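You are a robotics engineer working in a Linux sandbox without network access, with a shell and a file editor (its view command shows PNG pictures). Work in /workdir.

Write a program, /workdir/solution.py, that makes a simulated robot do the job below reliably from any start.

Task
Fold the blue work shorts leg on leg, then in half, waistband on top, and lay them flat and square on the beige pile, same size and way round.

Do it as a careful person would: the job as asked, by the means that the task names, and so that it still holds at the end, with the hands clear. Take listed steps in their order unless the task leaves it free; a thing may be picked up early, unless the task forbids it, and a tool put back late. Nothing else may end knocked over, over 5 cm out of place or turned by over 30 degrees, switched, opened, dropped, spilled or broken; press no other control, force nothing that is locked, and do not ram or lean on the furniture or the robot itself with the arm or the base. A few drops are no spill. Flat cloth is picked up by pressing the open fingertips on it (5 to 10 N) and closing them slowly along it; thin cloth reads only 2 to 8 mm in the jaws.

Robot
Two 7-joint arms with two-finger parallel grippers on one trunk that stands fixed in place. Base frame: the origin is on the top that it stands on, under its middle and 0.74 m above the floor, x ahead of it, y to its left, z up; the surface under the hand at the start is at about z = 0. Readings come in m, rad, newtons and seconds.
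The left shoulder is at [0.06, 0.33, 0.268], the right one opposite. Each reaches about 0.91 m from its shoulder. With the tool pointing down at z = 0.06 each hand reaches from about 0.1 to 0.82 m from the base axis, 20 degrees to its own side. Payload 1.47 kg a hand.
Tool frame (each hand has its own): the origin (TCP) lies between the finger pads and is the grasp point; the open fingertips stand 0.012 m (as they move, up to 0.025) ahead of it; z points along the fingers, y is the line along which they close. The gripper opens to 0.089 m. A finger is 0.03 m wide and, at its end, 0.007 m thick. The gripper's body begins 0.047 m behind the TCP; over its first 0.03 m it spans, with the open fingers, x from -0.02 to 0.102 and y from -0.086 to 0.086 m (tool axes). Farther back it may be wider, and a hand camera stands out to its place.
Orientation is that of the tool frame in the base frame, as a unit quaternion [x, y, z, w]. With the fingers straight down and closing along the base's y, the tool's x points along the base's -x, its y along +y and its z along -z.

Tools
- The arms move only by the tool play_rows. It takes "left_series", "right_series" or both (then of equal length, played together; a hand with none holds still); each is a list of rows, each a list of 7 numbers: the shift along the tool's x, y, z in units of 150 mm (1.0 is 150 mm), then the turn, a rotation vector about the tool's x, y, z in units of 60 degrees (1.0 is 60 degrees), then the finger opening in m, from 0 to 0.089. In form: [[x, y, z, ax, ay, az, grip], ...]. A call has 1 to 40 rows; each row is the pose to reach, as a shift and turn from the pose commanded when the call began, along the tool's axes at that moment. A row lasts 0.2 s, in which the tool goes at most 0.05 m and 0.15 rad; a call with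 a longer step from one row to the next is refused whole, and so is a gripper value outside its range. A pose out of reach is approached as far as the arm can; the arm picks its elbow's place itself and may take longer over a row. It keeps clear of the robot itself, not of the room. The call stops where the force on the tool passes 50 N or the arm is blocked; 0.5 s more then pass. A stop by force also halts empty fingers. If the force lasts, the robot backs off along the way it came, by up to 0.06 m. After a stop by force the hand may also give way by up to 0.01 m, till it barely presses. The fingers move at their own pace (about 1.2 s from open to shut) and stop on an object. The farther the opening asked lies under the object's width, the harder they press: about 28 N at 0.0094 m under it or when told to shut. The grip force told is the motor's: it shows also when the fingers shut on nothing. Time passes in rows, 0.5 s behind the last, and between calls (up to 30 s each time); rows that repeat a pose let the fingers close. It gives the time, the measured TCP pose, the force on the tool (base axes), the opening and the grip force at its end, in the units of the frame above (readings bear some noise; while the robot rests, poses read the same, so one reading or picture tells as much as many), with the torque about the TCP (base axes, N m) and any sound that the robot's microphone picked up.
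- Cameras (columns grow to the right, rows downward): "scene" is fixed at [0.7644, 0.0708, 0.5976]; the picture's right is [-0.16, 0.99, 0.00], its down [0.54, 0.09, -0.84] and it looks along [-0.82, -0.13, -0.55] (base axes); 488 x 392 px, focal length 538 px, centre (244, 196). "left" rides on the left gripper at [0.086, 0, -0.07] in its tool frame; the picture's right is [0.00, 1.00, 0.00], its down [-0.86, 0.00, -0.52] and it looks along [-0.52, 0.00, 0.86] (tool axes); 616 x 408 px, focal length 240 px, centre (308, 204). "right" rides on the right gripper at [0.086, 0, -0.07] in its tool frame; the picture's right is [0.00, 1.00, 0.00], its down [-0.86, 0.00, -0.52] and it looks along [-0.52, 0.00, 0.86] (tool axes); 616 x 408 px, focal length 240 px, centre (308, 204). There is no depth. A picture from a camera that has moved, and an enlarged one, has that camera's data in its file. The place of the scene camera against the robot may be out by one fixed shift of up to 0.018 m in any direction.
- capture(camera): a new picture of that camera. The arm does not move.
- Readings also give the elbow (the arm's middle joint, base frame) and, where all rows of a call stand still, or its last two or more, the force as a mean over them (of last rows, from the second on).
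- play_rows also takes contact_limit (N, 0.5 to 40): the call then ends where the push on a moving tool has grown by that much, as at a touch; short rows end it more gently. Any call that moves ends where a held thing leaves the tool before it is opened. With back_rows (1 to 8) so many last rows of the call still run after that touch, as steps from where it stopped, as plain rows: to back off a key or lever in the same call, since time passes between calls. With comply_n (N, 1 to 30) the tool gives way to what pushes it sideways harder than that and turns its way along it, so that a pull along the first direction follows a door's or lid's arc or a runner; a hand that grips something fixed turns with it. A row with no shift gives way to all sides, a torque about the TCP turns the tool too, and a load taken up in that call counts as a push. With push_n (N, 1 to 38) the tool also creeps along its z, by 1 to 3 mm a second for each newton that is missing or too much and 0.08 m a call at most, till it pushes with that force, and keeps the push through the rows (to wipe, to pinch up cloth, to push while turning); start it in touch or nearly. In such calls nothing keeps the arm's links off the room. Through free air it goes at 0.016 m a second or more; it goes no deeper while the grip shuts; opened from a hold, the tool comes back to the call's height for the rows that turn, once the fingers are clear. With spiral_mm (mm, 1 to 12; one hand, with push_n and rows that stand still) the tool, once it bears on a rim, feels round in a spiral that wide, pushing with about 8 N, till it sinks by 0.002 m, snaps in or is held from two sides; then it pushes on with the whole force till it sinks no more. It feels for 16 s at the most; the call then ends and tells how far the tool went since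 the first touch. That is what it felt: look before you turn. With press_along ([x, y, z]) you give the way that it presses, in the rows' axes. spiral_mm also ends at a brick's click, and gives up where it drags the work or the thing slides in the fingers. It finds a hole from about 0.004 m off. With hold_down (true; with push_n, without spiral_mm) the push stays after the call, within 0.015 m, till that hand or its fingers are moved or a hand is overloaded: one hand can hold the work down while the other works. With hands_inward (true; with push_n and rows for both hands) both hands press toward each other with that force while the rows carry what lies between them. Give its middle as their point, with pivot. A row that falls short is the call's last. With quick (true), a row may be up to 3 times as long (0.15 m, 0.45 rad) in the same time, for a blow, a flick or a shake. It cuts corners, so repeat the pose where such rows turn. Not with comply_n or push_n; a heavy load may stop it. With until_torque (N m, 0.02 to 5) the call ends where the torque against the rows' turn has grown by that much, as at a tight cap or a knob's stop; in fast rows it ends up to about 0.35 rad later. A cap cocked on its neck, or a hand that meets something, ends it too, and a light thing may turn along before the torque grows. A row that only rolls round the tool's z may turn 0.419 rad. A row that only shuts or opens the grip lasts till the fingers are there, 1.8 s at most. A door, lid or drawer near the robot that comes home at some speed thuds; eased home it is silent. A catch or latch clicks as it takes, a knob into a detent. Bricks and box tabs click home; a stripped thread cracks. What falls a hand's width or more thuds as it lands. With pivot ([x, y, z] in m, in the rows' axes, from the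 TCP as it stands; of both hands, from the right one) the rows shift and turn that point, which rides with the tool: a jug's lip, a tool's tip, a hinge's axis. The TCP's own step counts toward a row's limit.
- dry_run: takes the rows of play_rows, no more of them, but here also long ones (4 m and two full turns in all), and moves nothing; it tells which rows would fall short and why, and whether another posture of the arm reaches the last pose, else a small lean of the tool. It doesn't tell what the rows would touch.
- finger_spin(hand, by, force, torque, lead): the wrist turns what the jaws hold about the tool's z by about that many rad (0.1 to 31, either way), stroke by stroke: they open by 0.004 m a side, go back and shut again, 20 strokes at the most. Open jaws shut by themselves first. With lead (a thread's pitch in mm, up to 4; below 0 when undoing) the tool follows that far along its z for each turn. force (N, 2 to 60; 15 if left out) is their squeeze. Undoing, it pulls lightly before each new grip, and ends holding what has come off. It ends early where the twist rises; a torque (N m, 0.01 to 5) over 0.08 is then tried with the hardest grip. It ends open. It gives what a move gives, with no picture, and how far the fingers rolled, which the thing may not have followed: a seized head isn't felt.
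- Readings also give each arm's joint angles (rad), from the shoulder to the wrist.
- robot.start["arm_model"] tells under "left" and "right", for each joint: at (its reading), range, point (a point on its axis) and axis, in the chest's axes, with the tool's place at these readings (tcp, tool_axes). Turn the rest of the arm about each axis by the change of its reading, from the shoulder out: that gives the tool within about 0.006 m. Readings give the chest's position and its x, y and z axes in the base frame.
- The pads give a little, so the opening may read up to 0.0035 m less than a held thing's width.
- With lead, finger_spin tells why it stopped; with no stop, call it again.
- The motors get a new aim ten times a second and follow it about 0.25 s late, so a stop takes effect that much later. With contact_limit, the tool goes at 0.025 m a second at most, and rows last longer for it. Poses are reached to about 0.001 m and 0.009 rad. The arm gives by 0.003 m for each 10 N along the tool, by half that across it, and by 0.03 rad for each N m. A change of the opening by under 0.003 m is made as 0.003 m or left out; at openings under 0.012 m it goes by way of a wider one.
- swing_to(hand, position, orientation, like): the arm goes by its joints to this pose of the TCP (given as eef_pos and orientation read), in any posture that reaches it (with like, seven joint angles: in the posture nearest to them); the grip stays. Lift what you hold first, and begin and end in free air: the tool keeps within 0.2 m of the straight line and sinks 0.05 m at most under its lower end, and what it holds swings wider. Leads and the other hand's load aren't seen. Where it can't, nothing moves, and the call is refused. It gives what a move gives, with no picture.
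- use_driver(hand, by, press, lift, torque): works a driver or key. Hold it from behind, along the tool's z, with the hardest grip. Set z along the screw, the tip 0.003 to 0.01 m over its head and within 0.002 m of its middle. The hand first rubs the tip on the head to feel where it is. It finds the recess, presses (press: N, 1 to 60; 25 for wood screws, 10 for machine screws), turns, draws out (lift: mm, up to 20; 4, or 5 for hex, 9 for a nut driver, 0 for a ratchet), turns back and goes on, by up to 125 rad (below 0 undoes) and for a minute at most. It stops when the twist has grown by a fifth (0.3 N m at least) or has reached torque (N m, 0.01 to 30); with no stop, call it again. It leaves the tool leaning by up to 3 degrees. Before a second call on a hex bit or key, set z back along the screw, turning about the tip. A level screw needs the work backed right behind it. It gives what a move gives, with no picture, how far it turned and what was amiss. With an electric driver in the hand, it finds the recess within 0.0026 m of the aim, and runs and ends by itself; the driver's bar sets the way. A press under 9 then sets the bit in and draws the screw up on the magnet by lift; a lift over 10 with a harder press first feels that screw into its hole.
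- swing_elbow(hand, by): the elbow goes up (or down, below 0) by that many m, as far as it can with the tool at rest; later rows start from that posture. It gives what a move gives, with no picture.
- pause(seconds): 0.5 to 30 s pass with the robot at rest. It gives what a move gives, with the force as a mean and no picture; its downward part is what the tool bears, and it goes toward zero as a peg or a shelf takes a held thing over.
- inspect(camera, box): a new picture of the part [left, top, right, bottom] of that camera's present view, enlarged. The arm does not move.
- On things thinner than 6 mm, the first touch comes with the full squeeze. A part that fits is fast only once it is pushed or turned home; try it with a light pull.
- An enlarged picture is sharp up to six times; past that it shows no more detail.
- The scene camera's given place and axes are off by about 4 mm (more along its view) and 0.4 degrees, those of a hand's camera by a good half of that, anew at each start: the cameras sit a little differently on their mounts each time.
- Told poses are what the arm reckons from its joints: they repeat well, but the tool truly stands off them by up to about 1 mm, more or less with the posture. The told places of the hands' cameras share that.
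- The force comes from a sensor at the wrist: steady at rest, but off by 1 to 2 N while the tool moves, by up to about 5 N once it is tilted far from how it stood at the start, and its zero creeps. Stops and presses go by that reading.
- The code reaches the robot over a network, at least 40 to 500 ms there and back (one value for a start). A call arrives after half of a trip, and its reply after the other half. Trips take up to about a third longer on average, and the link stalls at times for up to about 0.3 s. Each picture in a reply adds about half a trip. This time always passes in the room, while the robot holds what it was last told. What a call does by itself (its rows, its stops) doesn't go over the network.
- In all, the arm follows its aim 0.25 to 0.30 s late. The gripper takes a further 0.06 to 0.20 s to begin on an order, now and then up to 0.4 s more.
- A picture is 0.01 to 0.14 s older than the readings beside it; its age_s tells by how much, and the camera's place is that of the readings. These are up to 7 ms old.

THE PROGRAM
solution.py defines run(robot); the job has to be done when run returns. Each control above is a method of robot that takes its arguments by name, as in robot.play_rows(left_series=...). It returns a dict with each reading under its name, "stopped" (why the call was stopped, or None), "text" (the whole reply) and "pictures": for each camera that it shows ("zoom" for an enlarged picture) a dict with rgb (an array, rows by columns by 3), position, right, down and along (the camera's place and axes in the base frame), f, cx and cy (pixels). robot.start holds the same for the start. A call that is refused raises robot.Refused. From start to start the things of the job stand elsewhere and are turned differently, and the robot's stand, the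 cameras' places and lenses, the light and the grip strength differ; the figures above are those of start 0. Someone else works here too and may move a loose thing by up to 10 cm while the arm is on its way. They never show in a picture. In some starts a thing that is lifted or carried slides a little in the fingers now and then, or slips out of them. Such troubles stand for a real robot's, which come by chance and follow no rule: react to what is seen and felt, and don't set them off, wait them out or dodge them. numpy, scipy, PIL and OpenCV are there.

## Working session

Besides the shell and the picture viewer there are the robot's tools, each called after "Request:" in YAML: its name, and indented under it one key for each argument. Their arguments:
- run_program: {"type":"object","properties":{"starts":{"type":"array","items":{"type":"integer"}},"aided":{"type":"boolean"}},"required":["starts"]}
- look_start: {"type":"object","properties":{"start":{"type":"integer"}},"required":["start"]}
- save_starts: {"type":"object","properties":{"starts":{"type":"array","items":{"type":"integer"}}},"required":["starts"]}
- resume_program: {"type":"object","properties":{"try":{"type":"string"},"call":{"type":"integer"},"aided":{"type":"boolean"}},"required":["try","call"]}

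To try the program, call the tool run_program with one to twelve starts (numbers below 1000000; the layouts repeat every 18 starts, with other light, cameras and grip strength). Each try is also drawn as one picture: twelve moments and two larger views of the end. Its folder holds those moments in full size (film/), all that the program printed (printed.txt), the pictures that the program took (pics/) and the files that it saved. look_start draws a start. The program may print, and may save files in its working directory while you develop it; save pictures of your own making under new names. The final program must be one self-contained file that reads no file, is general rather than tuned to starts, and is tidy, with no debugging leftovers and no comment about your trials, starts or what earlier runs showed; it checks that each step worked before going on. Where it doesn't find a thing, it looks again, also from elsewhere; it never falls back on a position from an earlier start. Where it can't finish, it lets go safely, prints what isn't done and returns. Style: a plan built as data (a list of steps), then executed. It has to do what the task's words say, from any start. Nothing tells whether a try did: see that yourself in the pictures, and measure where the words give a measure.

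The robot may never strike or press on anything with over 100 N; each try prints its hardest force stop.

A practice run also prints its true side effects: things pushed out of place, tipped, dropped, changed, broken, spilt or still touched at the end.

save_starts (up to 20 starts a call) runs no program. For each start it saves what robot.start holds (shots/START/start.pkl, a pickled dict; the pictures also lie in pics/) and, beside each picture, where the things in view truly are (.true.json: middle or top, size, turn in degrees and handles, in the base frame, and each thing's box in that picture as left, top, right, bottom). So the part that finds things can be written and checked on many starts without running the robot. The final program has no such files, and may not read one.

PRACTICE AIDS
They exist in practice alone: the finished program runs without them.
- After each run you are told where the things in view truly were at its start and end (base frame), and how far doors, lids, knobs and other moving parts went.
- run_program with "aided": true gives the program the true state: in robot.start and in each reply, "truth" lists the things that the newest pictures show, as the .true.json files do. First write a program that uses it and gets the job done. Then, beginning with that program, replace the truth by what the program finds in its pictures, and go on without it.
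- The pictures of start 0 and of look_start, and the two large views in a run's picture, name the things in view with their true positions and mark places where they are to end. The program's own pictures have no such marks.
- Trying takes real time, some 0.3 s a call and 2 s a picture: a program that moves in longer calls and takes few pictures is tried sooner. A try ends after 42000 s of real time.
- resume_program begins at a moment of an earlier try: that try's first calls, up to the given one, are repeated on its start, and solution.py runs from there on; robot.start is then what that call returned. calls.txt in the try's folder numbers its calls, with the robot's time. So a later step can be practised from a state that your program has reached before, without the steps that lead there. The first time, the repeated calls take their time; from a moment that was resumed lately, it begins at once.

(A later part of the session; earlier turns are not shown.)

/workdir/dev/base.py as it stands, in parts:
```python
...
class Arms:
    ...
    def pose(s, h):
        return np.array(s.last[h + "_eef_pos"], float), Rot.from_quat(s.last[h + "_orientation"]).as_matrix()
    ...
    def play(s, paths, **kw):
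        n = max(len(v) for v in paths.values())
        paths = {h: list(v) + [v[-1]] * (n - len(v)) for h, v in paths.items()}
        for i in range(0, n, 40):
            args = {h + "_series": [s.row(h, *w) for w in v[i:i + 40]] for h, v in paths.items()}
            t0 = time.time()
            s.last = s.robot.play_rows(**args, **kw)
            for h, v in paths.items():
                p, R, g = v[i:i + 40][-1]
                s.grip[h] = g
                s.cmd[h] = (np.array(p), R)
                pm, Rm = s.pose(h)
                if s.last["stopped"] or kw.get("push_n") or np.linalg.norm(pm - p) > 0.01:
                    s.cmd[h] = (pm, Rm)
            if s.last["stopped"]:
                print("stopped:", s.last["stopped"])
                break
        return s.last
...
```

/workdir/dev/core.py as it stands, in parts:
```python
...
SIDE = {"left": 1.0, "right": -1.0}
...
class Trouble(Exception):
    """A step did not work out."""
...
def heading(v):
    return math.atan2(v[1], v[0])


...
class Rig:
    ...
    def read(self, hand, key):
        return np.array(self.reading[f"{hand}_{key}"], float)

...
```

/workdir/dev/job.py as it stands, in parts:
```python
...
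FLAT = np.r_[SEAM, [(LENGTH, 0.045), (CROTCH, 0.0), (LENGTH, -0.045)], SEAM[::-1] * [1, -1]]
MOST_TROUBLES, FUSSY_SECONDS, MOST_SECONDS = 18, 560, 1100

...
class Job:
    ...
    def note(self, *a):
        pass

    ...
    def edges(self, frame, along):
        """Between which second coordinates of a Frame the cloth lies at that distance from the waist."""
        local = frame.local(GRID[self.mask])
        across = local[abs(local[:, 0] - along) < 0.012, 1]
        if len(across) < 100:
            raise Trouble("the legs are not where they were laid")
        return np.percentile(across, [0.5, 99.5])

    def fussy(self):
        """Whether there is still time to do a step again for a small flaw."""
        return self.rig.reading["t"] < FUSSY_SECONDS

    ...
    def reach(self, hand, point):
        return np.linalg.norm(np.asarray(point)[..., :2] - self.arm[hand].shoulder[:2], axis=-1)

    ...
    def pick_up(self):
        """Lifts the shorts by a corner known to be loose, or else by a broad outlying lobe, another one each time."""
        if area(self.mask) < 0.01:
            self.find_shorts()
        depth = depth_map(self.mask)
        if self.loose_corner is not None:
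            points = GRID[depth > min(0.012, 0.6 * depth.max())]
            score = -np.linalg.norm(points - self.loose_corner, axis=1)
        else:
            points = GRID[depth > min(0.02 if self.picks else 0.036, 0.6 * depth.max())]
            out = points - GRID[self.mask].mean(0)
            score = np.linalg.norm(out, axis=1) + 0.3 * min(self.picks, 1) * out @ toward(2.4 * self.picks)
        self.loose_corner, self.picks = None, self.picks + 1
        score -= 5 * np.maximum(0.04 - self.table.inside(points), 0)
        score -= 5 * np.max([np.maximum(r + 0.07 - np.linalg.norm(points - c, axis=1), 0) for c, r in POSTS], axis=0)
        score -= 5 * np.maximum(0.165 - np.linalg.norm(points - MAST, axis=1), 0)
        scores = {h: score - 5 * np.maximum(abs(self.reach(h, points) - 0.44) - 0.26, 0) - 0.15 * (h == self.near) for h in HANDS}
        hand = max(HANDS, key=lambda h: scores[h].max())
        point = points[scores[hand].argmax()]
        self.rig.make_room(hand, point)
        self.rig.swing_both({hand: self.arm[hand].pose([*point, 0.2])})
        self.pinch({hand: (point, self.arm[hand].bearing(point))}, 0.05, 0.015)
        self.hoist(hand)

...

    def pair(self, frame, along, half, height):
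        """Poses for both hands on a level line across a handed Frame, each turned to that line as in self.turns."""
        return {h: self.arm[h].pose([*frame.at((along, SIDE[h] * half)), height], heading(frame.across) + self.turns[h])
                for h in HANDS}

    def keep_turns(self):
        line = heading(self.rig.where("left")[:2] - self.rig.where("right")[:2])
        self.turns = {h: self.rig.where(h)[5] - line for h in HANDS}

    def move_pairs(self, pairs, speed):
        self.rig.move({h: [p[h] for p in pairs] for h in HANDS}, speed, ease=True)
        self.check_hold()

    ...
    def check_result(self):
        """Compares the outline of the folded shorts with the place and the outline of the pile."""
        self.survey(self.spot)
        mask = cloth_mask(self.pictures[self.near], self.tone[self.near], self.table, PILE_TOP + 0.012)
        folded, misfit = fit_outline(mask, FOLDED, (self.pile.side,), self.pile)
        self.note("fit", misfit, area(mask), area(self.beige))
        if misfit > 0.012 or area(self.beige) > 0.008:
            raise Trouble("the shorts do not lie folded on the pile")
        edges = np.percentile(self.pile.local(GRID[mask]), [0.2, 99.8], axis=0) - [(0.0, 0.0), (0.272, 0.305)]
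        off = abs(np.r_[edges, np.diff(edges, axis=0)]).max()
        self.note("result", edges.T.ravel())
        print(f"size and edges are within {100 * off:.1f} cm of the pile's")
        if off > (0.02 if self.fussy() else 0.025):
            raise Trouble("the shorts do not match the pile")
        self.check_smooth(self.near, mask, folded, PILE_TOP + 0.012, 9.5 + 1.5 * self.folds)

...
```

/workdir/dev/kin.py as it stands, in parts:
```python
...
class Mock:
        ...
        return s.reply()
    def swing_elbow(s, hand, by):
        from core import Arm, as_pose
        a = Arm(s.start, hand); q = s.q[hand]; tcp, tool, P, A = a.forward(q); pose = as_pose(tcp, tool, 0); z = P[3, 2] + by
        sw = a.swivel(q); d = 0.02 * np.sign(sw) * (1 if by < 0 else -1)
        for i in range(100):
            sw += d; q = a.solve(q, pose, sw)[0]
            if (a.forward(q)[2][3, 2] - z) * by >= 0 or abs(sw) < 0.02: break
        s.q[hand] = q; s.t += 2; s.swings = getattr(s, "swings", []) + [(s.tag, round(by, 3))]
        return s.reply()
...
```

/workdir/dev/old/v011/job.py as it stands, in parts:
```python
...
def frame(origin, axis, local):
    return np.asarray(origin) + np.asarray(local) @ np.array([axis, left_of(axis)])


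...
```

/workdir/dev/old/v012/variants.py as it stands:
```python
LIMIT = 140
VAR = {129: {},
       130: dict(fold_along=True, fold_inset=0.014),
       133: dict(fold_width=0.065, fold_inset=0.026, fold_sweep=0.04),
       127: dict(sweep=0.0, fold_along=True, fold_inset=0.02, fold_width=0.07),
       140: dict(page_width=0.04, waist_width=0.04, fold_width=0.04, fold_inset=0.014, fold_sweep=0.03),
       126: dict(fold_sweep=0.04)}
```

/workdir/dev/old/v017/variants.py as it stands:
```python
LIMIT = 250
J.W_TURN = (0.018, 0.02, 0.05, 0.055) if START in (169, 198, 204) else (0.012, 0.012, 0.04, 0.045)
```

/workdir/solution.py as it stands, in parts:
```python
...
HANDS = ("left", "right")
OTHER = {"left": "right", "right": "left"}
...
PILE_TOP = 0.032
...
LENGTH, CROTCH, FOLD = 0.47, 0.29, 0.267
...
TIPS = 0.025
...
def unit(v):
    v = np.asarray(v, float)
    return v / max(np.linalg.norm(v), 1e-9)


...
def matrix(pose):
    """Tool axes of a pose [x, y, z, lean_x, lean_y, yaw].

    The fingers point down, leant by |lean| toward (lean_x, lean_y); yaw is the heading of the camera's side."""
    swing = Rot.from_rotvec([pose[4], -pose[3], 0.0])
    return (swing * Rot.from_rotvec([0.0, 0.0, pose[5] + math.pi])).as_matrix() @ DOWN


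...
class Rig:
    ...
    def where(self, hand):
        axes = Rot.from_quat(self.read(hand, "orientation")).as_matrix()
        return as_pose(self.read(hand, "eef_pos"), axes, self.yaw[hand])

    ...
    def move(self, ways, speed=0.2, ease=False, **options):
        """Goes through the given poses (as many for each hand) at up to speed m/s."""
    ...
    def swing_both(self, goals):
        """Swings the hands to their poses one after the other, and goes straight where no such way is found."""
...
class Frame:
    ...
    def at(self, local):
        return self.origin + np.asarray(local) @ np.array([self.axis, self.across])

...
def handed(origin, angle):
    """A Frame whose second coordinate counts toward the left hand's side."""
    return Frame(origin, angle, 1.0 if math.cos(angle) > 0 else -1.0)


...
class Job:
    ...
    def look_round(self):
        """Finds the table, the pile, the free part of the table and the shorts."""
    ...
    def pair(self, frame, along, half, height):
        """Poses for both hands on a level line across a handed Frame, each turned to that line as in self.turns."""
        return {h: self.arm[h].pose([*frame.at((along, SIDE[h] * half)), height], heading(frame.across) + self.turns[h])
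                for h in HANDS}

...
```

```bash
cd /workdir && awk '$2>=415 && $2<=452' runs/023_start543/calls.txt | paste -sd'|'; echo; awk '$2>=229 && $2<=362' runs/023_start553/calls.txt | paste -sd'|'; echo; awk '$2>=290 && $2<=430' runs/023_start548/calls.txt | sed 's/play_rows/p/;s/swing_elbow/e/;s/capture/c/;s/ s / /' | paste -sd'|'; grep -l "would meet" runs/*/log.txt | wc -l; grep -h "would meet" runs/01[6-9]*/log.txt runs/020*/log.txt | cut -c1-230 | head -50
```

```text
211 415.0 s swing_elbow|212 416.7 s play_rows|213 418.1 s play_rows|214 419.3 s play_rows|215 421.6 s swing_to|216 423.9 s swing_to|217 424.0 s capture|218 424.1 s capture|219 425.9 s play_rows|220 426.0 s capture|221 426.1 s capture|222 429.4 s swing_to|223 432.6 s play_rows|224 433.4 s play_rows|225 435.5 s swing_to|226 438.4 s swing_to|227 438.5 s capture|228 438.7 s capture|229 441.1 s swing_to|230 443.7 s swing_to|231 445.9 s play_rows|232 447.1 s play_rows

109 229.2 s play_rows|110 231.9 s play_rows|111 233.1 s play_rows|112 236.4 s swing_to|113 239.9 s swing_to|114 240.1 s capture|115 240.4 s capture|116 242.7 s play_rows|117 243.0 s capture|118 243.3 s capture|119 247.0 s swing_to|120 250.3 s play_rows|121 251.3 s play_rows|122 253.3 s swing_to|123 256.5 s swing_to|124 256.7 s capture|125 257.0 s capture|126 259.6 s swing_to|127 261.8 s swing_to|128 262.7 s play_rows|129 264.1 s play_rows|130 268.8 s play_rows|131 273.4 s play_rows|132 274.8 s swing_elbow|133 277.6 s play_rows|134 277.8 s capture|135 279.3 s swing_elbow|136 281.0 s play_rows|137 281.2 s capture|138 283.1 s play_rows|139 283.4 s capture|140 285.9 s play_rows|141 291.7 s play_rows|142 293.1 s swing_elbow|143 297.4 s play_rows|144 299.0 s swing_elbow|145 300.6 s play_rows|146 302.8 s play_rows|147 304.2 s play_rows|148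 304.4 s capture|149 306.2 s play_rows|150 306.5 s capture|151 309.7 s play_rows|152 309.9 s capture|153 312.2 s play_rows|154 316.0 s play_rows|155 317.7 s play_rows|156 321.3 s play_rows|157 322.9 s play_rows|158 323.1 s capture|159 324.9 s play_rows|160 325.1 s capture|161 327.7 s play_rows|162 328.0 s capture|163 330.2 s play_rows|164 333.5 s play_rows|165 339.3 s play_rows|166 341.5 s play_rows|167 342.9 s swing_elbow|168 348.0 s play_rows|169 350.2 s play_rows|170 350.4 s capture|171 352.2 s play_rows|172 352.4 s capture|173 354.6 s play_rows|174 354.8 s capture|175 356.7 s play_rows

149 291.9 swing_to|150 291.9 c|151 292.0 c|152 293.9 p|153 294.9 swing_to|154 295.0 c|155 295.1 c|156 297.7 swing_to|157 298.7 p|158 299.9 p|159 303.9 p|160 308.1 p|161 309.4 e|162 311.9 p|163 313.3 e|164 314.9 p|165 315.0 c|166 317.4 p|167 317.4 c|168 318.7 e|169 320.5 p|170 320.5 c|171 322.6 p|172 325.4 p|173 326.7 e|174 331.0 p|175 332.4 e|176 333.9 p|177 335.7 p|178 337.1 p|179 337.2 c|180 338.7 p|181 338.8 c|182 340.3 p|183 340.3 c|184 342.6 p|185 344.6 p|186 350.8 p|187 352.8 p|188 354.4 p|189 354.5 c|190 356.0 p|191 356.0 c|192 357.6 p|193 357.7 c|194 359.0 e|195 361.4 p|196 366.9 p|197 371.5 p|198 372.9 e|199 374.3 p|200 376.4 p|201 377.6 p|202 377.7 c|203 379.3 p|204 379.4 c|205 380.7 p|206 380.8 c|207 383.1 p|208 385.2 p|209 391.1 p|210 393.1 p|211 395.1 p|212 395.2 c|213 396.7 p|214 396.8 c|215 399.1 p|216 399.1 c|217 401.2 p|218 403.9 p|219 405.1 e|220 409.1 p|221 410.5 e|222 412.1 p|223 414.1 p|224 416.1 p|225 416.1 c|226 418.4 p|227 418.5 c|228 421.2 p|229 421.3 c|230 424.4 p|231 426.6 p
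9
[92 t188.8]   .. left hand out of reach, approached as far as the arm can: row 17 (row 17: the arm would meet the other arm; short by 0.013 m and 0.0 rad) | left joints allow a turn about the tool's z of: [3.142, -3.84] | right jo
[79 t174.2]   .. left hand out of reach, approached as far as the arm can: row 2 (row 2: the arm would meet the other arm; short by 0.01 m and 0.0 rad) | left joints allow a turn about the tool's z of: [0.873, -2.793]
[80 t175.2]   .. left hand out of reach, approached as far as the arm can: row 1 (row 1: the arm would meet the other arm; short by 0.018 m and 0.0 rad) | left joints allow a turn about the tool's z of: [0.0, -2.793]
[91 t202.1]   .. left hand out of reach, approached as far as the arm can: row 18 (row 18: the arm would meet the other arm; short by 0.015 m and 0.0 rad) | left joints allow a turn about the tool's z of: [3.142, -3.316] | right j
[190 t377.4]   .. right hand out of reach, approached as far as the arm can: row 7 (row 7: the arm would meet the robot's body; short by 0.004 m and 0.017 rad) | right joints allow a turn about the tool's z of: [0.0, 0.0]
[192 t380.0]   .. right hand out of reach, approached as far as the arm can: row 1 (row 1: the arm would meet the robot's body; short by 0.004 m and 0.017 rad) | right joints allow a turn about the tool's z of: [0.0, 0.0]
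[72 t129.1]   .. right hand out of reach, approached as far as the arm can: row 8 (row 8: the arm would meet the other arm; short by 0.014 m and 0.035 rad) | right joints allow a turn about the tool's z of: [2.967, -1.571]
```

View /workdir/runs/023_start553/film.png

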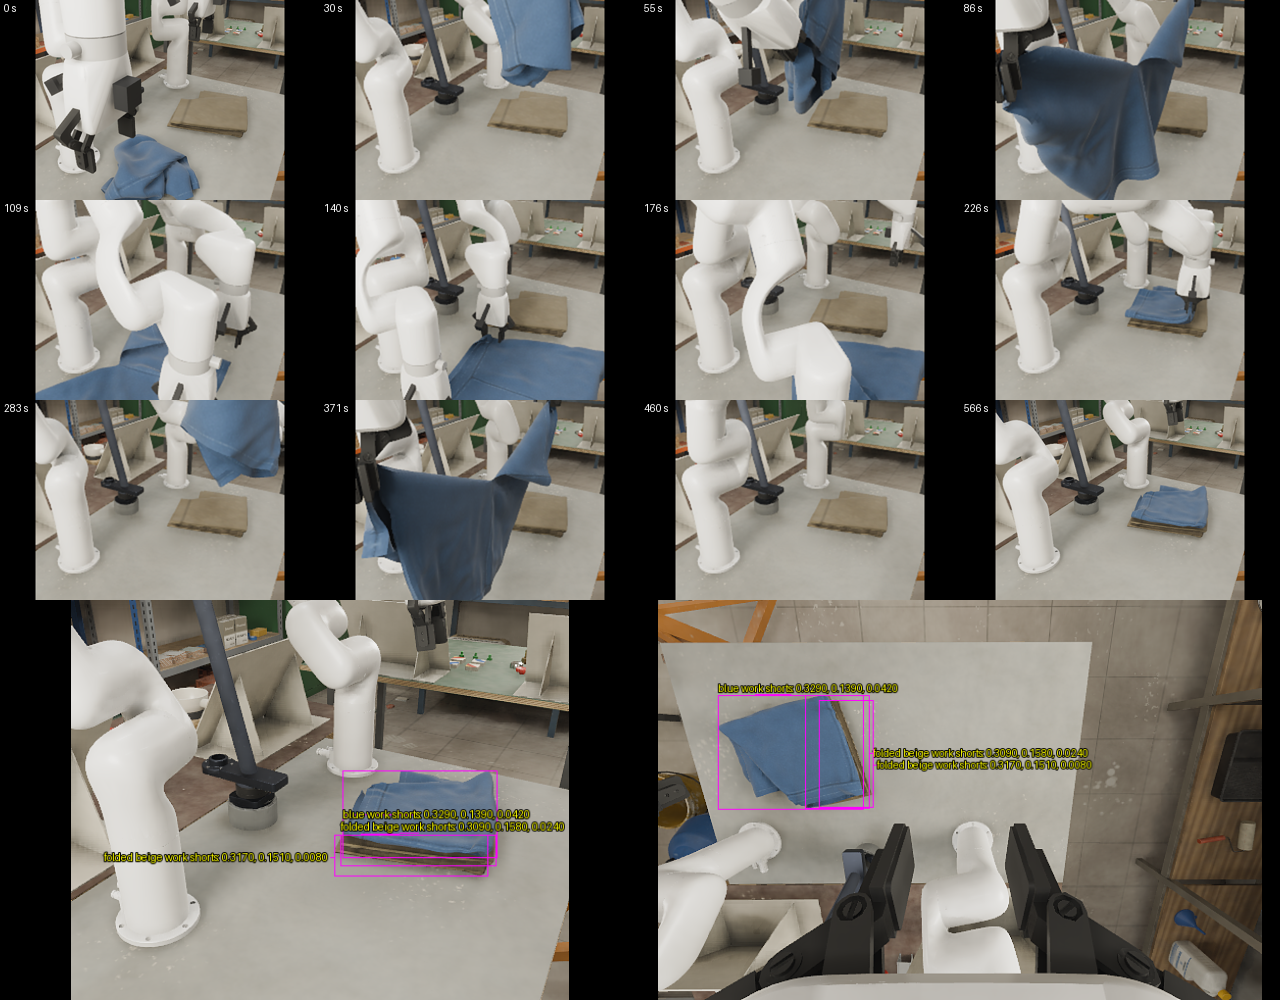

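```bash
cd /workdir && cat dev/wrapper.py.txt && cat dev/variants.py && ls dev/queue | tail -5 && cat > /tmp/lean.py <<'E'
job = Job(spy); job.look_round(); rig = job.rig; pile = job.pile
line = FOLD - 0.006; grips = np.array([0.02, 0.23]); half = np.ptp(grips) / 2
there = handed(pile.at((0.0, grips.mean())), pile.angle); top = PILE_TOP + TIPS
job.turns = {h: (math.pi if START % 18 == 0 else 0.0) for h in HANDS}
def dry(goal, tag):
    series = {}
    for h, p in goal.items():
        base = rig.where(h); axes = matrix(base); series[h + "_series"] = []
        for k in (0.33, 0.67, 1.0):
            q = base + k * (p - base)
            series[h + "_series"].append([*map(float, axes.T @ (q[:3] - base[:3]) / 0.15), *map(float, Rot.from_matrix(axes.T @ matrix(q)).as_rotvec() / math.radians(60)), 0.0])
    r = spy.robot.dry_run(**series); spy.log("DRY", tag, r["text"][:330].replace("\n", " | "))
def leant(pair, amount, mode):
    out = {}
    for h, p in pair.items():
        p = p.copy(); to = job.arm[OTHER[h]].shoulder[:2] - p[:2]
        if np.linalg.norm(to) < 0.26: p[3:5] += amount * (unit(to) if mode == 0 else np.array([-1.0, 0.0]))
        out[h] = p
    return out
rig.grip = {h: 0.0 for h in HANDS}
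rig.swing_both({h: p for h, p in sorted(job.pair(there, 0.1, half, 0.36).items(), key=lambda i: i[0] != job.near)})
spy.log("at", {h: rig.where(h) for h in HANDS})
for lean in (0.0, 0.1, 0.2, 0.3): dry(leant(job.pair(there, -0.035, half, top + line + 0.03), lean, 0), f"first lean {lean}")
rig.move({h: [p] for h, p in job.pair(there, FOLD - 0.09, half, top + 0.08).items()}, 0.2)
for extra in (0.0, 0.02):
    for mode in (0, 1):
        for lean in (0.0, 0.1, 0.2, 0.3, 0.4): dry(leant(job.pair(there, FOLD - 0.03 + extra, half, top + 0.018), lean, mode), f"last extra {extra} mode {mode} lean {lean}")
E
cp /tmp/lean.py dev/queue/540_lean.py; cp /tmp/lean.py dev/queue/361_lean.py; cp dev/wrapper.py.txt solution.py
```

```text
import sys; sys.path.insert(0, "/workdir/dev")
from exp import run
LIMIT=700; PAT=False
127_a.py.done
127_b.py.done
360_a.py.done
```

Request:
run_program:
  starts: [540,361]
  aided: true

```text
start 540: the program ran to its end; ended at 22 s after 32 calls; force stops 0; side effects: none; picture: runs/024_start540/film.png
truly, at the start (base frame, m): blue work shorts middle [0.244, -0.018, 0.027], its own corners (two of the hem, then the upper outer ends) [[0.284, -0.059, 0.002], [0.29, 0.065, 0.001], [0.288, 0.008, 0.013], [0.333, -0.027, 0.001]], the middle of its top edge [0.282, 0.12, 0.034], 24% lying open; folded beige work shorts middle [0.309, -0.406, 0.024], turned -91.0 degrees; folded beige work shorts middle [0.301, -0.406, 0.008], turned -94.0 degrees; leaflet middle [0.761, 0.125, 0.133], turned 90.0 degrees
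truly, at the end (base frame, m): blue work shorts middle [0.244, -0.018, 0.027], its own corners (two of the hem, then the upper outer ends) [[0.284, -0.059, 0.002], [0.29, 0.065, 0.001], [0.288, 0.008, 0.013], [0.333, -0.027, 0.001]], the middle of its top edge [0.282, 0.12, 0.034], 24% lying open; folded beige work shorts middle [0.309, -0.406, 0.024], turned -91.0 degrees; folded beige work shorts middle [0.301, -0.406, 0.008], turned -94.0 degrees

start 361: the program ran to its end; ended at 24 s after 32 calls; force stops 0; side effects: none; picture: runs/024_start361/film.png
truly, at the start (base frame, m): blue work shorts middle [0.359, -0.054, 0.027], its own corners (two of the hem, then the upper outer ends) [[0.335, -0.002, 0.001], [0.289, -0.118, 0.001], [0.31, -0.064, 0.013], [0.279, -0.017, 0.001]], the middle of its top edge [0.278, -0.172, 0.034], 24% lying open; folded beige work shorts middle [0.38, 0.378, 0.024], turned 85.0 degrees; folded beige work shorts middle [0.388, 0.373, 0.008], turned 82.0 degrees
truly, at the end (base frame, m): blue work shorts middle [0.359, -0.054, 0.027], its own corners (two of the hem, then the upper outer ends) [[0.335, -0.002, 0.001], [0.289, -0.118, 0.001], [0.31, -0.064, 0.013], [0.279, -0.017, 0.001]], the middle of its top edge [0.278, -0.172, 0.034], 24% lying open; folded beige work shorts middle [0.38, 0.378, 0.024], turned 85.0 degrees; folded beige work shorts middle [0.388, 0.373, 0.008], turned 82.0 degrees
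```

```bash
cd /workdir && cp dev/final_023.py solution.py; for d in runs/024_*; do echo $d; grep -v "^\s\|pic s" $d/log.txt | grep "DRY\|at \|Error\|Trace\|\. " | cut -c1-330; done
```

```text
runs/024_start361
[1 t3.9]   . swing_to  l p[0.368 0.16  0.478] F[0.5, -0.3, -0.1] w0.0888 q[-0.28 -0.67  0.5   1.89  0.26  1.55  0.2 ] 
[2 t7.8]   . swing_to  r p[ 0.369 -0.16   0.478] F[-0.2, 0.0, 0.1] w0.0888 q[-0.3  -0.67  0.51  1.88  0.26  1.56  0.2 ] 
[4 t7.8] round [0.255 0.12 ] [0.69  1.095] [0.233 0.224] -0.10015006334010579 1.0 [ 0.34 -0.11] [-0.  1.] 0.5875000000000142 set()
[5 t11.5]   . swing_to  l p[0.372 0.327 0.383] F[0.3, -0.2, 0.1] w0.0888 q[ 0.01 -0.73  0.    2.28 -0.    1.37  0.01] 
[6 t13.7]   . swing_to  l p[0.355 0.443 0.36 ] F[0.1, 0.3, 0.5] w0.0888 q[-0.39 -0.54  0.02  2.16  0.01  1.52  1.09] 
[7 t17.0]   . swing_to  r p[0.335 0.233 0.36 ] F[-0.4, -0.3, 0.3] w0.0888 q[ 1.09  0.45  0.03  1.11 -0.02  1.44 -0.34] 
[7 t17.0] at {'left': array([ 0.355,  0.442,  0.36 ,  0.001, -0.001,  1.466]), 'right': array([0.335, 0.233, 0.36 , 0.066, 0.133, 1.467])}
[7 t17.0] DRY first lean 0.0 every row is in reach
[7 t17.0] DRY first lean 0.1 every row is in reach
[7 t17.0] DRY first lean 0.2 every row is in reach
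[7 t17.0] DRY first lean 0.3 every row is in reach
[8 t20.6]   . play_rows 6 l p[0.431 0.437 0.137] F[0.1, -0.1, 0.6] w0.0 q[-0.37 -0.15  0.09  2.48  0.02  0.8   1.18] r p[0.41  0.228 0.137] F[-0.3, 0.0, 0.0] w0.0 q[ 0.99  0.74  0.04  1.23 -0.03  1.16 -0.45] 
[8 t20.6]   .. left joints allow a turn about the tool's z of: [4.363, -1.92] | right joints allow a turn about the tool's z of: [3.84, -2.793]
[8 t20.6] DRY last extra 0.0 mode 0 lean 0.0 every row is in reach
[8 t20.6] DRY last extra 0.0 mode 0 lean 0.1 every row is in reach
[8 t20.6] DRY last extra 0.0 mode 0 lean 0.2 every row is in reach
[8 t20.6] DRY last extra 0.0 mode 0 lean 0.3 every row is in reach
[8 t20.6] DRY last extra 0.0 mode 0 lean 0.4 every row is in reach
[8 t20.6] DRY last extra 0.0 mode 1 lean 0.0 every row is in reach
[8 t20.6] DRY last extra 0.0 mode 1 lean 0.1 every row is in reach
[8 t20.6] DRY last extra 0.0 mode 1 lean 0.2 every row is in reach
[8 t20.6] DRY last extra 0.0 mode 1 lean 0.3 every row is in reach
[8 t20.6] DRY last extra 0.0 mode 1 lean 0.4 every row is in reach
[8 t20.6] DRY last extra 0.02 mode 0 lean 0.0 every row is in reach
[8 t20.6] DRY last extra 0.02 mode 0 lean 0.1 every row is in reach
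[8 t20.6] DRY last extra 0.02 mode 0 lean 0.2 every row is in reach
[8 t20.6] DRY last extra 0.02 mode 0 lean 0.3 every row is in reach
[8 t20.6] DRY last extra 0.02 mode 0 lean 0.4 every row is in reach
[8 t20.6] DRY last extra 0.02 mode 1 lean 0.0 every row is in reach
[8 t20.6] DRY last extra 0.02 mode 1 lean 0.1 every row is in reach
[8 t20.6] DRY last extra 0.02 mode 1 lean 0.2 every row is in reach
[8 t20.6] DRY last extra 0.02 mode 1 lean 0.3 every row is in reach
[8 t20.6] DRY last extra 0.02 mode 1 lean 0.4 every row is in reach
runs/024_start540
[1 t3.8]   . swing_to  r p[ 0.369 -0.16   0.477] F[0.1, 0.0, 0.0] w0.0888 q[-0.3  -0.67  0.51  1.88  0.26  1.56  0.2 ] 
[2 t8.0]   . swing_to  l p[0.369 0.16  0.478] F[0.2, 0.1, 0.2] w0.0888 q[-0.3  -0.67  0.51  1.88  0.26  1.56  0.2 ] 
[4 t8.0] round [ 0.293 -0.165] [0.69  1.095] [ 0.453 -0.253] 3.0998414771863327 1.0 [0.363 0.062] [ 0. -1.] 0.6324999999999973 set()
[5 t11.4]   . swing_to  r p[ 0.305 -0.364  0.383] F[0.1, -0.1, 0.0] w0.0888 q[-0.17 -0.95  0.    2.38  0.04  1.5  -0.17] 
[6 t13.8]   . swing_to  r p[ 0.344 -0.478  0.36 ] F[0.2, 0.0, -0.2] w0.0888 q[-0.48 -0.52  0.    2.15  0.    1.52  1.13] 
[7 t16.3]   . swing_to  l p[ 0.352 -0.27   0.359] F[0.2, -0.7, -0.7] w0.0888 q[ 1.09  0.48  0.04  1.1  -0.03  1.28 -0.48] 
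[7 t16.3] at {'left': array([ 0.352, -0.27 ,  0.359,  0.123, -0.247, -1.611]), 'right': array([ 0.344, -0.479,  0.36 , -0.001,  0.001, -1.61 ])}
[7 t16.3] DRY first lean 0.0 every row is in reach
[7 t16.3] DRY first lean 0.1 every row is in reach
[7 t16.3] DRY first lean 0.2 every row is in reach
[7 t16.3] DRY first lean 0.3 every row is in reach
[8 t19.1]   . play_rows 6 l p[ 0.276 -0.266  0.138] F[0.4, -0.5, 0.2] w0.0 q[ 1.19  0.64  0.04  1.4  -0.02  1.1  -0.38] r p[ 0.267 -0.475  0.136] F[0.2, 0.0, -0.3] w0.0 q[-0.54 -0.68 -0.07  2.9  -0.06  0.92  1.06] 
[8 t19.1]   .. left joints allow a turn about the tool's z of: [2.967, -3.84] | right joints allow a turn about the tool's z of: [2.618, -5.061]
[8 t19.1] DRY last extra 0.0 mode 0 lean 0.0 every row is in reach
[8 t19.1] DRY last extra 0.0 mode 0 lean 0.1 every row is in reach
[8 t19.1] DRY last extra 0.0 mode 0 lean 0.2 every row is in reach
[8 t19.1] DRY last extra 0.0 mode 0 lean 0.3 every row is in reach
[8 t19.1] DRY last extra 0.0 mode 0 lean 0.4 every row is in reach
[8 t19.1] DRY last extra 0.0 mode 1 lean 0.0 every row is in reach
[8 t19.1] DRY last extra 0.0 mode 1 lean 0.1 every row is in reach
[8 t19.1] DRY last extra 0.0 mode 1 lean 0.2 every row is in reach
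[8 t19.1] DRY last extra 0.0 mode 1 lean 0.3 every row is in reach
[8 t19.1] DRY last extra 0.0 mode 1 lean 0.4 every row is in reach
[8 t19.1] DRY last extra 0.02 mode 0 lean 0.0 left hand would fall short: row 3 (row 3: the arm would meet the other arm; short by 0.024 m and 0.0 rad; no clear posture reaches the last pose from here; it does with the tool turned by [-0.262, 0.017, 0.0] rad about the base axes)
[8 t19.1] DRY last extra 0.02 mode 0 lean 0.1 left hand would fall short: row 3 (row 3: the arm would meet the other arm; short by 0.007 m and 0.0 rad; another posture of the arm reaches the last pose)
[8 t19.1] DRY last extra 0.02 mode 0 lean 0.2 every row is in reach
[8 t19.1] DRY last extra 0.02 mode 0 lean 0.3 every row is in reach
[8 t19.1] DRY last extra 0.02 mode 0 lean 0.4 every row is in reach
[8 t19.1] DRY last extra 0.02 mode 1 lean 0.0 left hand would fall short: row 3 (row 3: the arm would meet the other arm; short by 0.024 m and 0.0 rad; no clear posture reaches the last pose from here; it does with the tool turned by [-0.262, 0.017, 0.0] rad about the base axes)
[8 t19.1] DRY last extra 0.02 mode 1 lean 0.1 left hand would fall short: row 3 (row 3: the arm would meet the other arm; short by 0.004 m and 0.0 rad; another posture of the arm reaches the last pose)
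[8 t19.1] DRY last extra 0.02 mode 1 lean 0.2 every row is in reach
[8 t19.1] DRY last extra 0.02 mode 1 lean 0.3 every row is in reach
[8 t19.1] DRY last extra 0.02 mode 1 lean 0.4 every row is in reach
```

```bash
cd /workdir && python3 - <<'E'
def sub(path, old, new):
    s=open(path).read(); assert s.count(old)==1,(old,s.count(old)); open(path,'w').write(s.replace(old,new))
J='dev/job.py'
sub(J,'''    def pair(self, frame, along, half, height):
        """Poses for both hands on a level line across a handed Frame, each turned to that line as in self.turns."""
        return {h: self.arm[h].pose([*frame.at((along, SIDE[h] * half)), height], heading(frame.across) + self.turns[h])
                for h in HANDS}
''','''    def pair(self, frame, along, half, height):
        """Poses for both hands on a level line across a handed Frame, each turned to that line as in self.turns.
        Near the other arm's shoulder a hand leans about its fingertips, so that its wrist stays clear of that arm."""
        poses = {}
        for hand in HANDS:
            point = frame.at((along, SIDE[hand] * half))
            to_other = self.arm[OTHER[hand]].shoulder[:2] - point
            lean = unit(to_other) * np.clip(4 * (0.25 - np.linalg.norm(to_other)), 0, 0.3)
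            poses[hand] = self.arm[hand].pose([*point - TIPS * lean, height], heading(frame.across) + self.turns[hand])
            poses[hand][3:5] += lean
        return poses
''')
sub(J,'''        scores = {h: score - 5 * np.maximum(abs(self.reach(h, points) - 0.44) - 0.26, 0) - 0.15 * (h == self.near) for h in HANDS}
''','''        scores = {h: score - 5 * np.maximum(abs(self.reach(h, points) - 0.44) - 0.26, 0) - 0.15 * (h == self.near)
                  - 5 * np.maximum(0.3 - self.reach(OTHER[h], points), 0) for h in HANDS}
''')
sub(J,'''        off = abs(np.r_[edges, np.diff(edges, axis=0)]).max()
        self.note("result", edges.T.ravel())
        print(f"size and edges are within {100 * off:.1f} cm of the pile's")
        if off > (0.02 if self.fussy() else 0.025):
            raise Trouble("the shorts do not match the pile")
''','''        off, overhang = abs(np.r_[edges, np.diff(edges, axis=0)]).max(), max(*-edges[0], *edges[1], 0.0)
        self.note("result", edges.T.ravel())
        print(f"size and edges are within {100 * off:.1f} cm of the pile's; the shorts overhang it by {100 * overhang:.1f} cm")
        if off > (0.02 if self.fussy() else 0.025) or overhang > 0.015:
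            raise Trouble("the shorts do not match the pile")
''')
sub(J,'MOST_TROUBLES, FUSSY_SECONDS, MOST_SECONDS = 18, 560, 1100','MOST_TROUBLES, FUSSY_SECONDS, MOST_SECONDS = 24, 560, 1400')
E
cat > /tmp/over.py <<'E'
import glob,re,numpy as np
for f in sorted(glob.glob('/workdir/runs/01[89]*/log.txt')+glob.glob('/workdir/runs/020*/log.txt')):
    for l in open(f):
        if '] result' in l: print(f[14:26],l.strip())
E
python3 /tmp/over.py; (N=2 python3 /tmp/clear.py 0 1 6 2 > /tmp/c1.txt 2>&1 &) ; N=2 python3 /tmp/clear.py 12 16 7 14 > /tmp/c2.txt 2>&1; sleep 4; cat /tmp/c1.txt /tmp/c2.txt | cut -c1-290
```

```text
018_start169 [119 t241.9] result [-0.003 -0.002 -0.002 -0.011]
018_start198 [97 t209.7] result [-0.016 -0.001 -0.004 -0.007]
018_start203 [107 t211.4] result [-0.012  0.005  0.01  -0.01 ]
018_start204 [215 t453.6] result [-0.003  0.017 -0.005  0.014]
018_start206 [144 t300.7] result [ 0.004  0.007 -0.007  0.004]
019_start187 [204 t415.3] result [-0.003  0.001 -0.005 -0.002]
019_start191 [113 t227.9] result [-0.015  0.002 -0.001 -0.021]
019_start208 [106 t233.2] result [-0.004 -0.     0.004  0.005]
019_start211 [179 t348.6] result [-0.014 -0.001 -0.001 -0.011]
020_start228 [203 t382.6] result [ 0.011  0.003 -0.009 -0.007]
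020_start230 [107 t235.8] result [-0.006 -0.007 -0.005 -0.004]
020_start231 [112 t232.8] result [ 0.005  0.007 -0.004 -0.014]
020_start233 [167 t388.4] result [-0.006 -0.002  0.002 -0.01 ]
LAYOUT 0 set() t 178 ['place 0.5704942195516445 [0.24 0.1 ] 0.0', 'place 0.21814704336410537 [0.58 0.1 ] 3.2288591161895095', "size and edges are within 1.8 cm of the pile's; the shorts overhang it by 0.1 cm", 'Done: the shorts lie folded on the pile.'] swings 0
   l round r0.781@0 p0.22 e0.000 q-0.5 | hang r0.703@18 p0.24 e0.000 q0.4 | wide r0.716@60 p0.30 e0.000 q0.4 | waist r0.728@106 p0.29 e0.000 q0.6 | legs r0.490@148 p0.16 e0.000 q1.0 | pile r0.442@164 p0.17 e0.000 q0.7
   r round r0.211@3 p0.22 e0.000 q-0.5 | hang r0.224@22 p0.23 e0.000 q0.3 | wide r0.252@75 p0.24 e0.000 q0.5 | waist r0.252@103 p0.21 e0.000 q0.8 | legs r0.195@145 p0.29 e0.000 q-0.2 | pile r0.150@164 p0.18 e0.000 q-0.1
LAYOUT 1 set() t 186 ['place 0.5900571789711545 [ 0.19 -0.18] 0.0', 'place 0.397081361697581 [ 0.25 -0.14] 0.17453292519943295', "size and edges are within 1.8 cm of the pile's; the shorts overhang it by 0.1 cm", 'Done: the shorts lie folded on the pile.'] swings 0
   l round r0.203@13 p0.14 e0.000 q0.1 | hang r0.186@29 p0.23 e0.000 q0.2 | wide r0.203@83 p0.21 e0.000 q0.5 | waist r0.203@111 p0.19 e0.000 q0.6 | legs r0.153@153 p0.30 e0.000 q-0.2 | pile r0.115@173 p0.25 e0.000 q0.3
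   r round r0.716@10 p0.22 e0.000 q-0.3 | hang r0.616@25 p0.24 e0.000 q0.4 | wide r0.690@67 p0.30 e0.000 q0.4 | waist r0.689@114 p0.29 e0.000 q0.4 | legs r0.465@156 p0.20 e0.000 q1.1 | pile r0.371@173 p0.18 e0.000 q0.9
LAYOUT 6 {'left'} t 206 ['place 0.6591304347825964 [ 0.15 -0.32] 0.0', 'place 0.2782859533832712 [ 0.27 -0.36] 0.17453292519943295', "size and edges are within 1.8 cm of the pile's; the shorts overhang it by 0.1 cm", 'Done: the shorts lie folded on the pile.'] swings 11
   l round r0.066@1 p0.14 e0.000 q0.3 | hang r0.132@71 p0.10 e0.000 q-0.3 | wide r0.109@92 p0.09 e0.000 q-0.4 | waist r0.109@125 p0.08 e0.000 q-0.4 | legs r0.109@167 p0.16 e0.000 q-0.7 | pile r0.109@200 p0.12 e0.000 q-0.3
   r round r0.521@7 p0.22 e0.000 q-0.4 | hang r0.537@13 p0.24 e0.000 q0.5 | wide r0.657@95 p0.30 e0.000 q0.5 | waist r0.648@124 p0.26 e0.000 q0.5 | legs r0.432@166 p0.28 e0.000 q0.9 | pile r0.444@192 p0.20 e0.000 q0.6
LAYOUT 2 set() t 187 ['place -0.3194082719140373 [0.16 0.16] -0.08726646259971647', 'place 0.16187659371283053 [0.24 0.03] -0.6108652381980153', "size and edges are within 1.8 cm of the pile's; the shorts overhang it by 0.1 cm", 'Done: the shorts lie folded on the pile.'] swings 0
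   l round r0.229@14 p0.14 e0.000 q0.2 | hang r0.129@30 p0.25 e0.000 q0.2 | wide r0.076@75 p0.24 e0.000 q-0.1 | waist r0.229@111 p0.29 e0.000 q0.6 | legs r0.212@117 p0.31 e0.000 q-0.3 | pile r0.172@173 p0.31 e0.000 q0.6
   r round r0.604@11 p0.22 e0.000 q-0.3 | hang r0.501@27 p0.24 e0.000 q0.2 | wide r0.467@75 p0.20 e0.000 q0.3 | waist r0.499@90 p0.15 e0.000 q0.4 | legs r0.315@157 p0.16 e0.000 q1.1 | pile r0.345@184 p0.18 e0.000 q0.9
LAYOUT 12 {'left'} t 199 ['place 0.6930019019385026 [ 0.19 -0.18] 0.0', 'place 0.38524463708890166 [ 0.28 -0.17] 0.0', "size and edges are within 1.9 cm of the pile's; the shorts overhang it by 0.1 cm", 'Done: the shorts lie folded on the pile.'] swings 7
   l round r0.155@10 p0.14 e0.000 q0.2 | hang r0.145@28 p0.11 e0.000 q-0.3 | wide r0.155@92 p0.14 e0.000 q-0.4 | waist r0.155@121 p0.11 e0.000 q-0.4 | legs r0.155@163 p0.14 e0.000 q-0.7 | pile r0.129@184 p0.12 e0.000 q-0.3
   r round r0.621@7 p0.22 e0.000 q-0.4 | hang r0.567@22 p0.24 e0.000 q0.5 | wide r0.645@76 p0.28 e0.000 q0.4 | waist r0.650@124 p0.32 e0.000 q0.5 | legs r0.463@166 p0.24 e0.000 q1.1 | pile r0.323@184 p0.19 e0.000 q0.9
LAYOUT 16 set() t 179 ['place 0.590130055288102 [ 0.19 -0.18] 0.0', 'place 0.38400821000783425 [ 0.27 -0.15] 0.08726646259971647', "size and edges are within 1.9 cm of the pile's; the shorts overhang it by 0.1 cm", 'Done: the shorts lie folded on the pile.'] swings 0
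   l round r0.189@0 p0.22 e0.000 q-0.3 | hang r0.195@22 p0.23 e0.000 q0.2 | wide r0.214@75 p0.22 e0.000 q0.4 | waist r0.202@103 p0.22 e0.000 q0.6 | legs r0.177@146 p0.30 e0.000 q-0.3 | pile r0.110@165 p0.27 e0.000 q0.4
   r round r0.716@3 p0.22 e0.000 q-0.7 | hang r0.665@18 p0.23 e0.000 q0.5 | wide r0.697@60 p0.30 e0.000 q0.4 | waist r0.717@106 p0.31 e0.000 q0.4 | legs r0.506@149 p0.22 e0.000 q1.1 | pile r0.372@165 p0.18 e0.000 q0.8
LAYOUT 7 {'left'} t 209 ['place 0.7000000000000002 [ 0.15 -0.32] 0.0', 'place 0.23773125370503678 [ 0.25 -0.27] 0.0', "size and edges are within 1.8 cm of the pile's; the shorts overhang it by 0.1 cm", 'Done: the shorts lie folded on the pile.'] swings 12
   l round r0.040@1 p0.14 e0.000 q0.1 | hang r0.100@28 p0.10 e0.000 q-0.4 | wide r0.080@91 p0.09 e0.000 q-0.5 | waist r0.078@127 p0.09 e0.000 q-0.4 | legs r0.080@169 p0.16 e0.000 q-0.7 | pile r0.077@197 p0.12 e0.000 q-0.4
   r round r0.476@7 p0.22 e0.000 q-0.3 | hang r0.493@13 p0.23 e0.000 q0.5 | wide r0.612@94 p0.28 e0.000 q0.4 | waist r0.588@126 p0.28 e0.000 q0.3 | legs r0.392@172 p0.25 e0.000 q1.0 | pile r0.372@193 p0.16 e0.000 q0.6
LAYOUT 14 set() t 179 ['place -0.2561830965067965 [0.15 0.16] -0.08726646259971647', 'place 0.26738353303126117 [0.24 0.06] -0.6108652381980153', "size and edges are within 1.9 cm of the pile's; the shorts overhang it by 0.1 cm", 'Done: the shorts lie folded on the pile.'] swings 0
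   l round r0.212@6 p0.22 e0.000 q-0.3 | hang r0.133@23 p0.25 e0.000 q0.1 | wide r0.076@68 p0.24 e0.000 q-0.1 | waist r0.212@104 p0.30 e0.000 q0.6 | legs r0.194@110 p0.30 e0.000 q-0.2 | pile r0.135@166 p0.32 e0.000 q0.5
   r round r0.604@3 p0.22 e0.000 q-0.7 | hang r0.509@20 p0.18 e0.000 q0.3 | wide r0.472@68 p0.19 e0.000 q0.3 | waist r0.507@107 p0.14 e0.000 q0.4 | legs r0.303@150 p0.16 e0.000 q1.1 | pile r0.347@166 p0.17 e0.000 q0.8
```

```bash
cd /workdir && python3 dev/build.py && python3 /tmp/names.py | grep -v unused && mkdir -p dev/old/v025 && cp dev/core.py dev/see.py dev/job.py dev/old/v025/ && cp solution.py dev/final_025.py && diff dev/final_023.py solution.py
```

```text
lonely run
134
41c41
< MOST_TROUBLES, FUSSY_SECONDS, MOST_SECONDS = 18, 560, 1100
---
> MOST_TROUBLES, FUSSY_SECONDS, MOST_SECONDS = 24, 560, 1400
739c739,740
<         scores = {h: score - 5 * np.maximum(abs(self.reach(h, points) - 0.44) - 0.26, 0) - 0.15 * (h == self.near) for h in HANDS}
---
>         scores = {h: score - 5 * np.maximum(abs(self.reach(h, points) - 0.44) - 0.26, 0) - 0.15 * (h == self.near)
>                   - 5 * np.maximum(0.3 - self.reach(OTHER[h], points), 0) for h in HANDS}
883,885c884,893
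<         """Poses for both hands on a level line across a handed Frame, each turned to that line as in self.turns."""
<         return {h: self.arm[h].pose([*frame.at((along, SIDE[h] * half)), height], heading(frame.across) + self.turns[h])
<                 for h in HANDS}
---
>         """Poses for both hands on a level line across a handed Frame, each turned to that line as in self.turns.
>         Near the other arm's shoulder a hand leans about its fingertips, so that its wrist stays clear of that arm."""
>         poses = {}
>         for hand in HANDS:
>             point = frame.at((along, SIDE[hand] * half))
>             to_other = self.arm[OTHER[hand]].shoulder[:2] - point
>             lean = unit(to_other) * np.clip(4 * (0.25 - np.linalg.norm(to_other)), 0, 0.3)
>             poses[hand] = self.arm[hand].pose([*point - TIPS * lean, height], heading(frame.across) + self.turns[hand])
>             poses[hand][3:5] += lean
>         return poses
1057,1059c1065,1067
<         off = abs(np.r_[edges, np.diff(edges, axis=0)]).max()
<         print(f"size and edges are within {100 * off:.1f} cm of the pile's")
<         if off > (0.02 if self.fussy() else 0.025):
---
>         off, overhang = abs(np.r_[edges, np.diff(edges, axis=0)]).max(), max(*-edges[0], *edges[1], 0.0)
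>         print(f"size and edges are within {100 * off:.1f} cm of the pile's; the shorts overhang it by {100 * overhang:.1f} cm")
>         if off > (0.02 if self.fussy() else 0.025) or overhang > 0.015:
```

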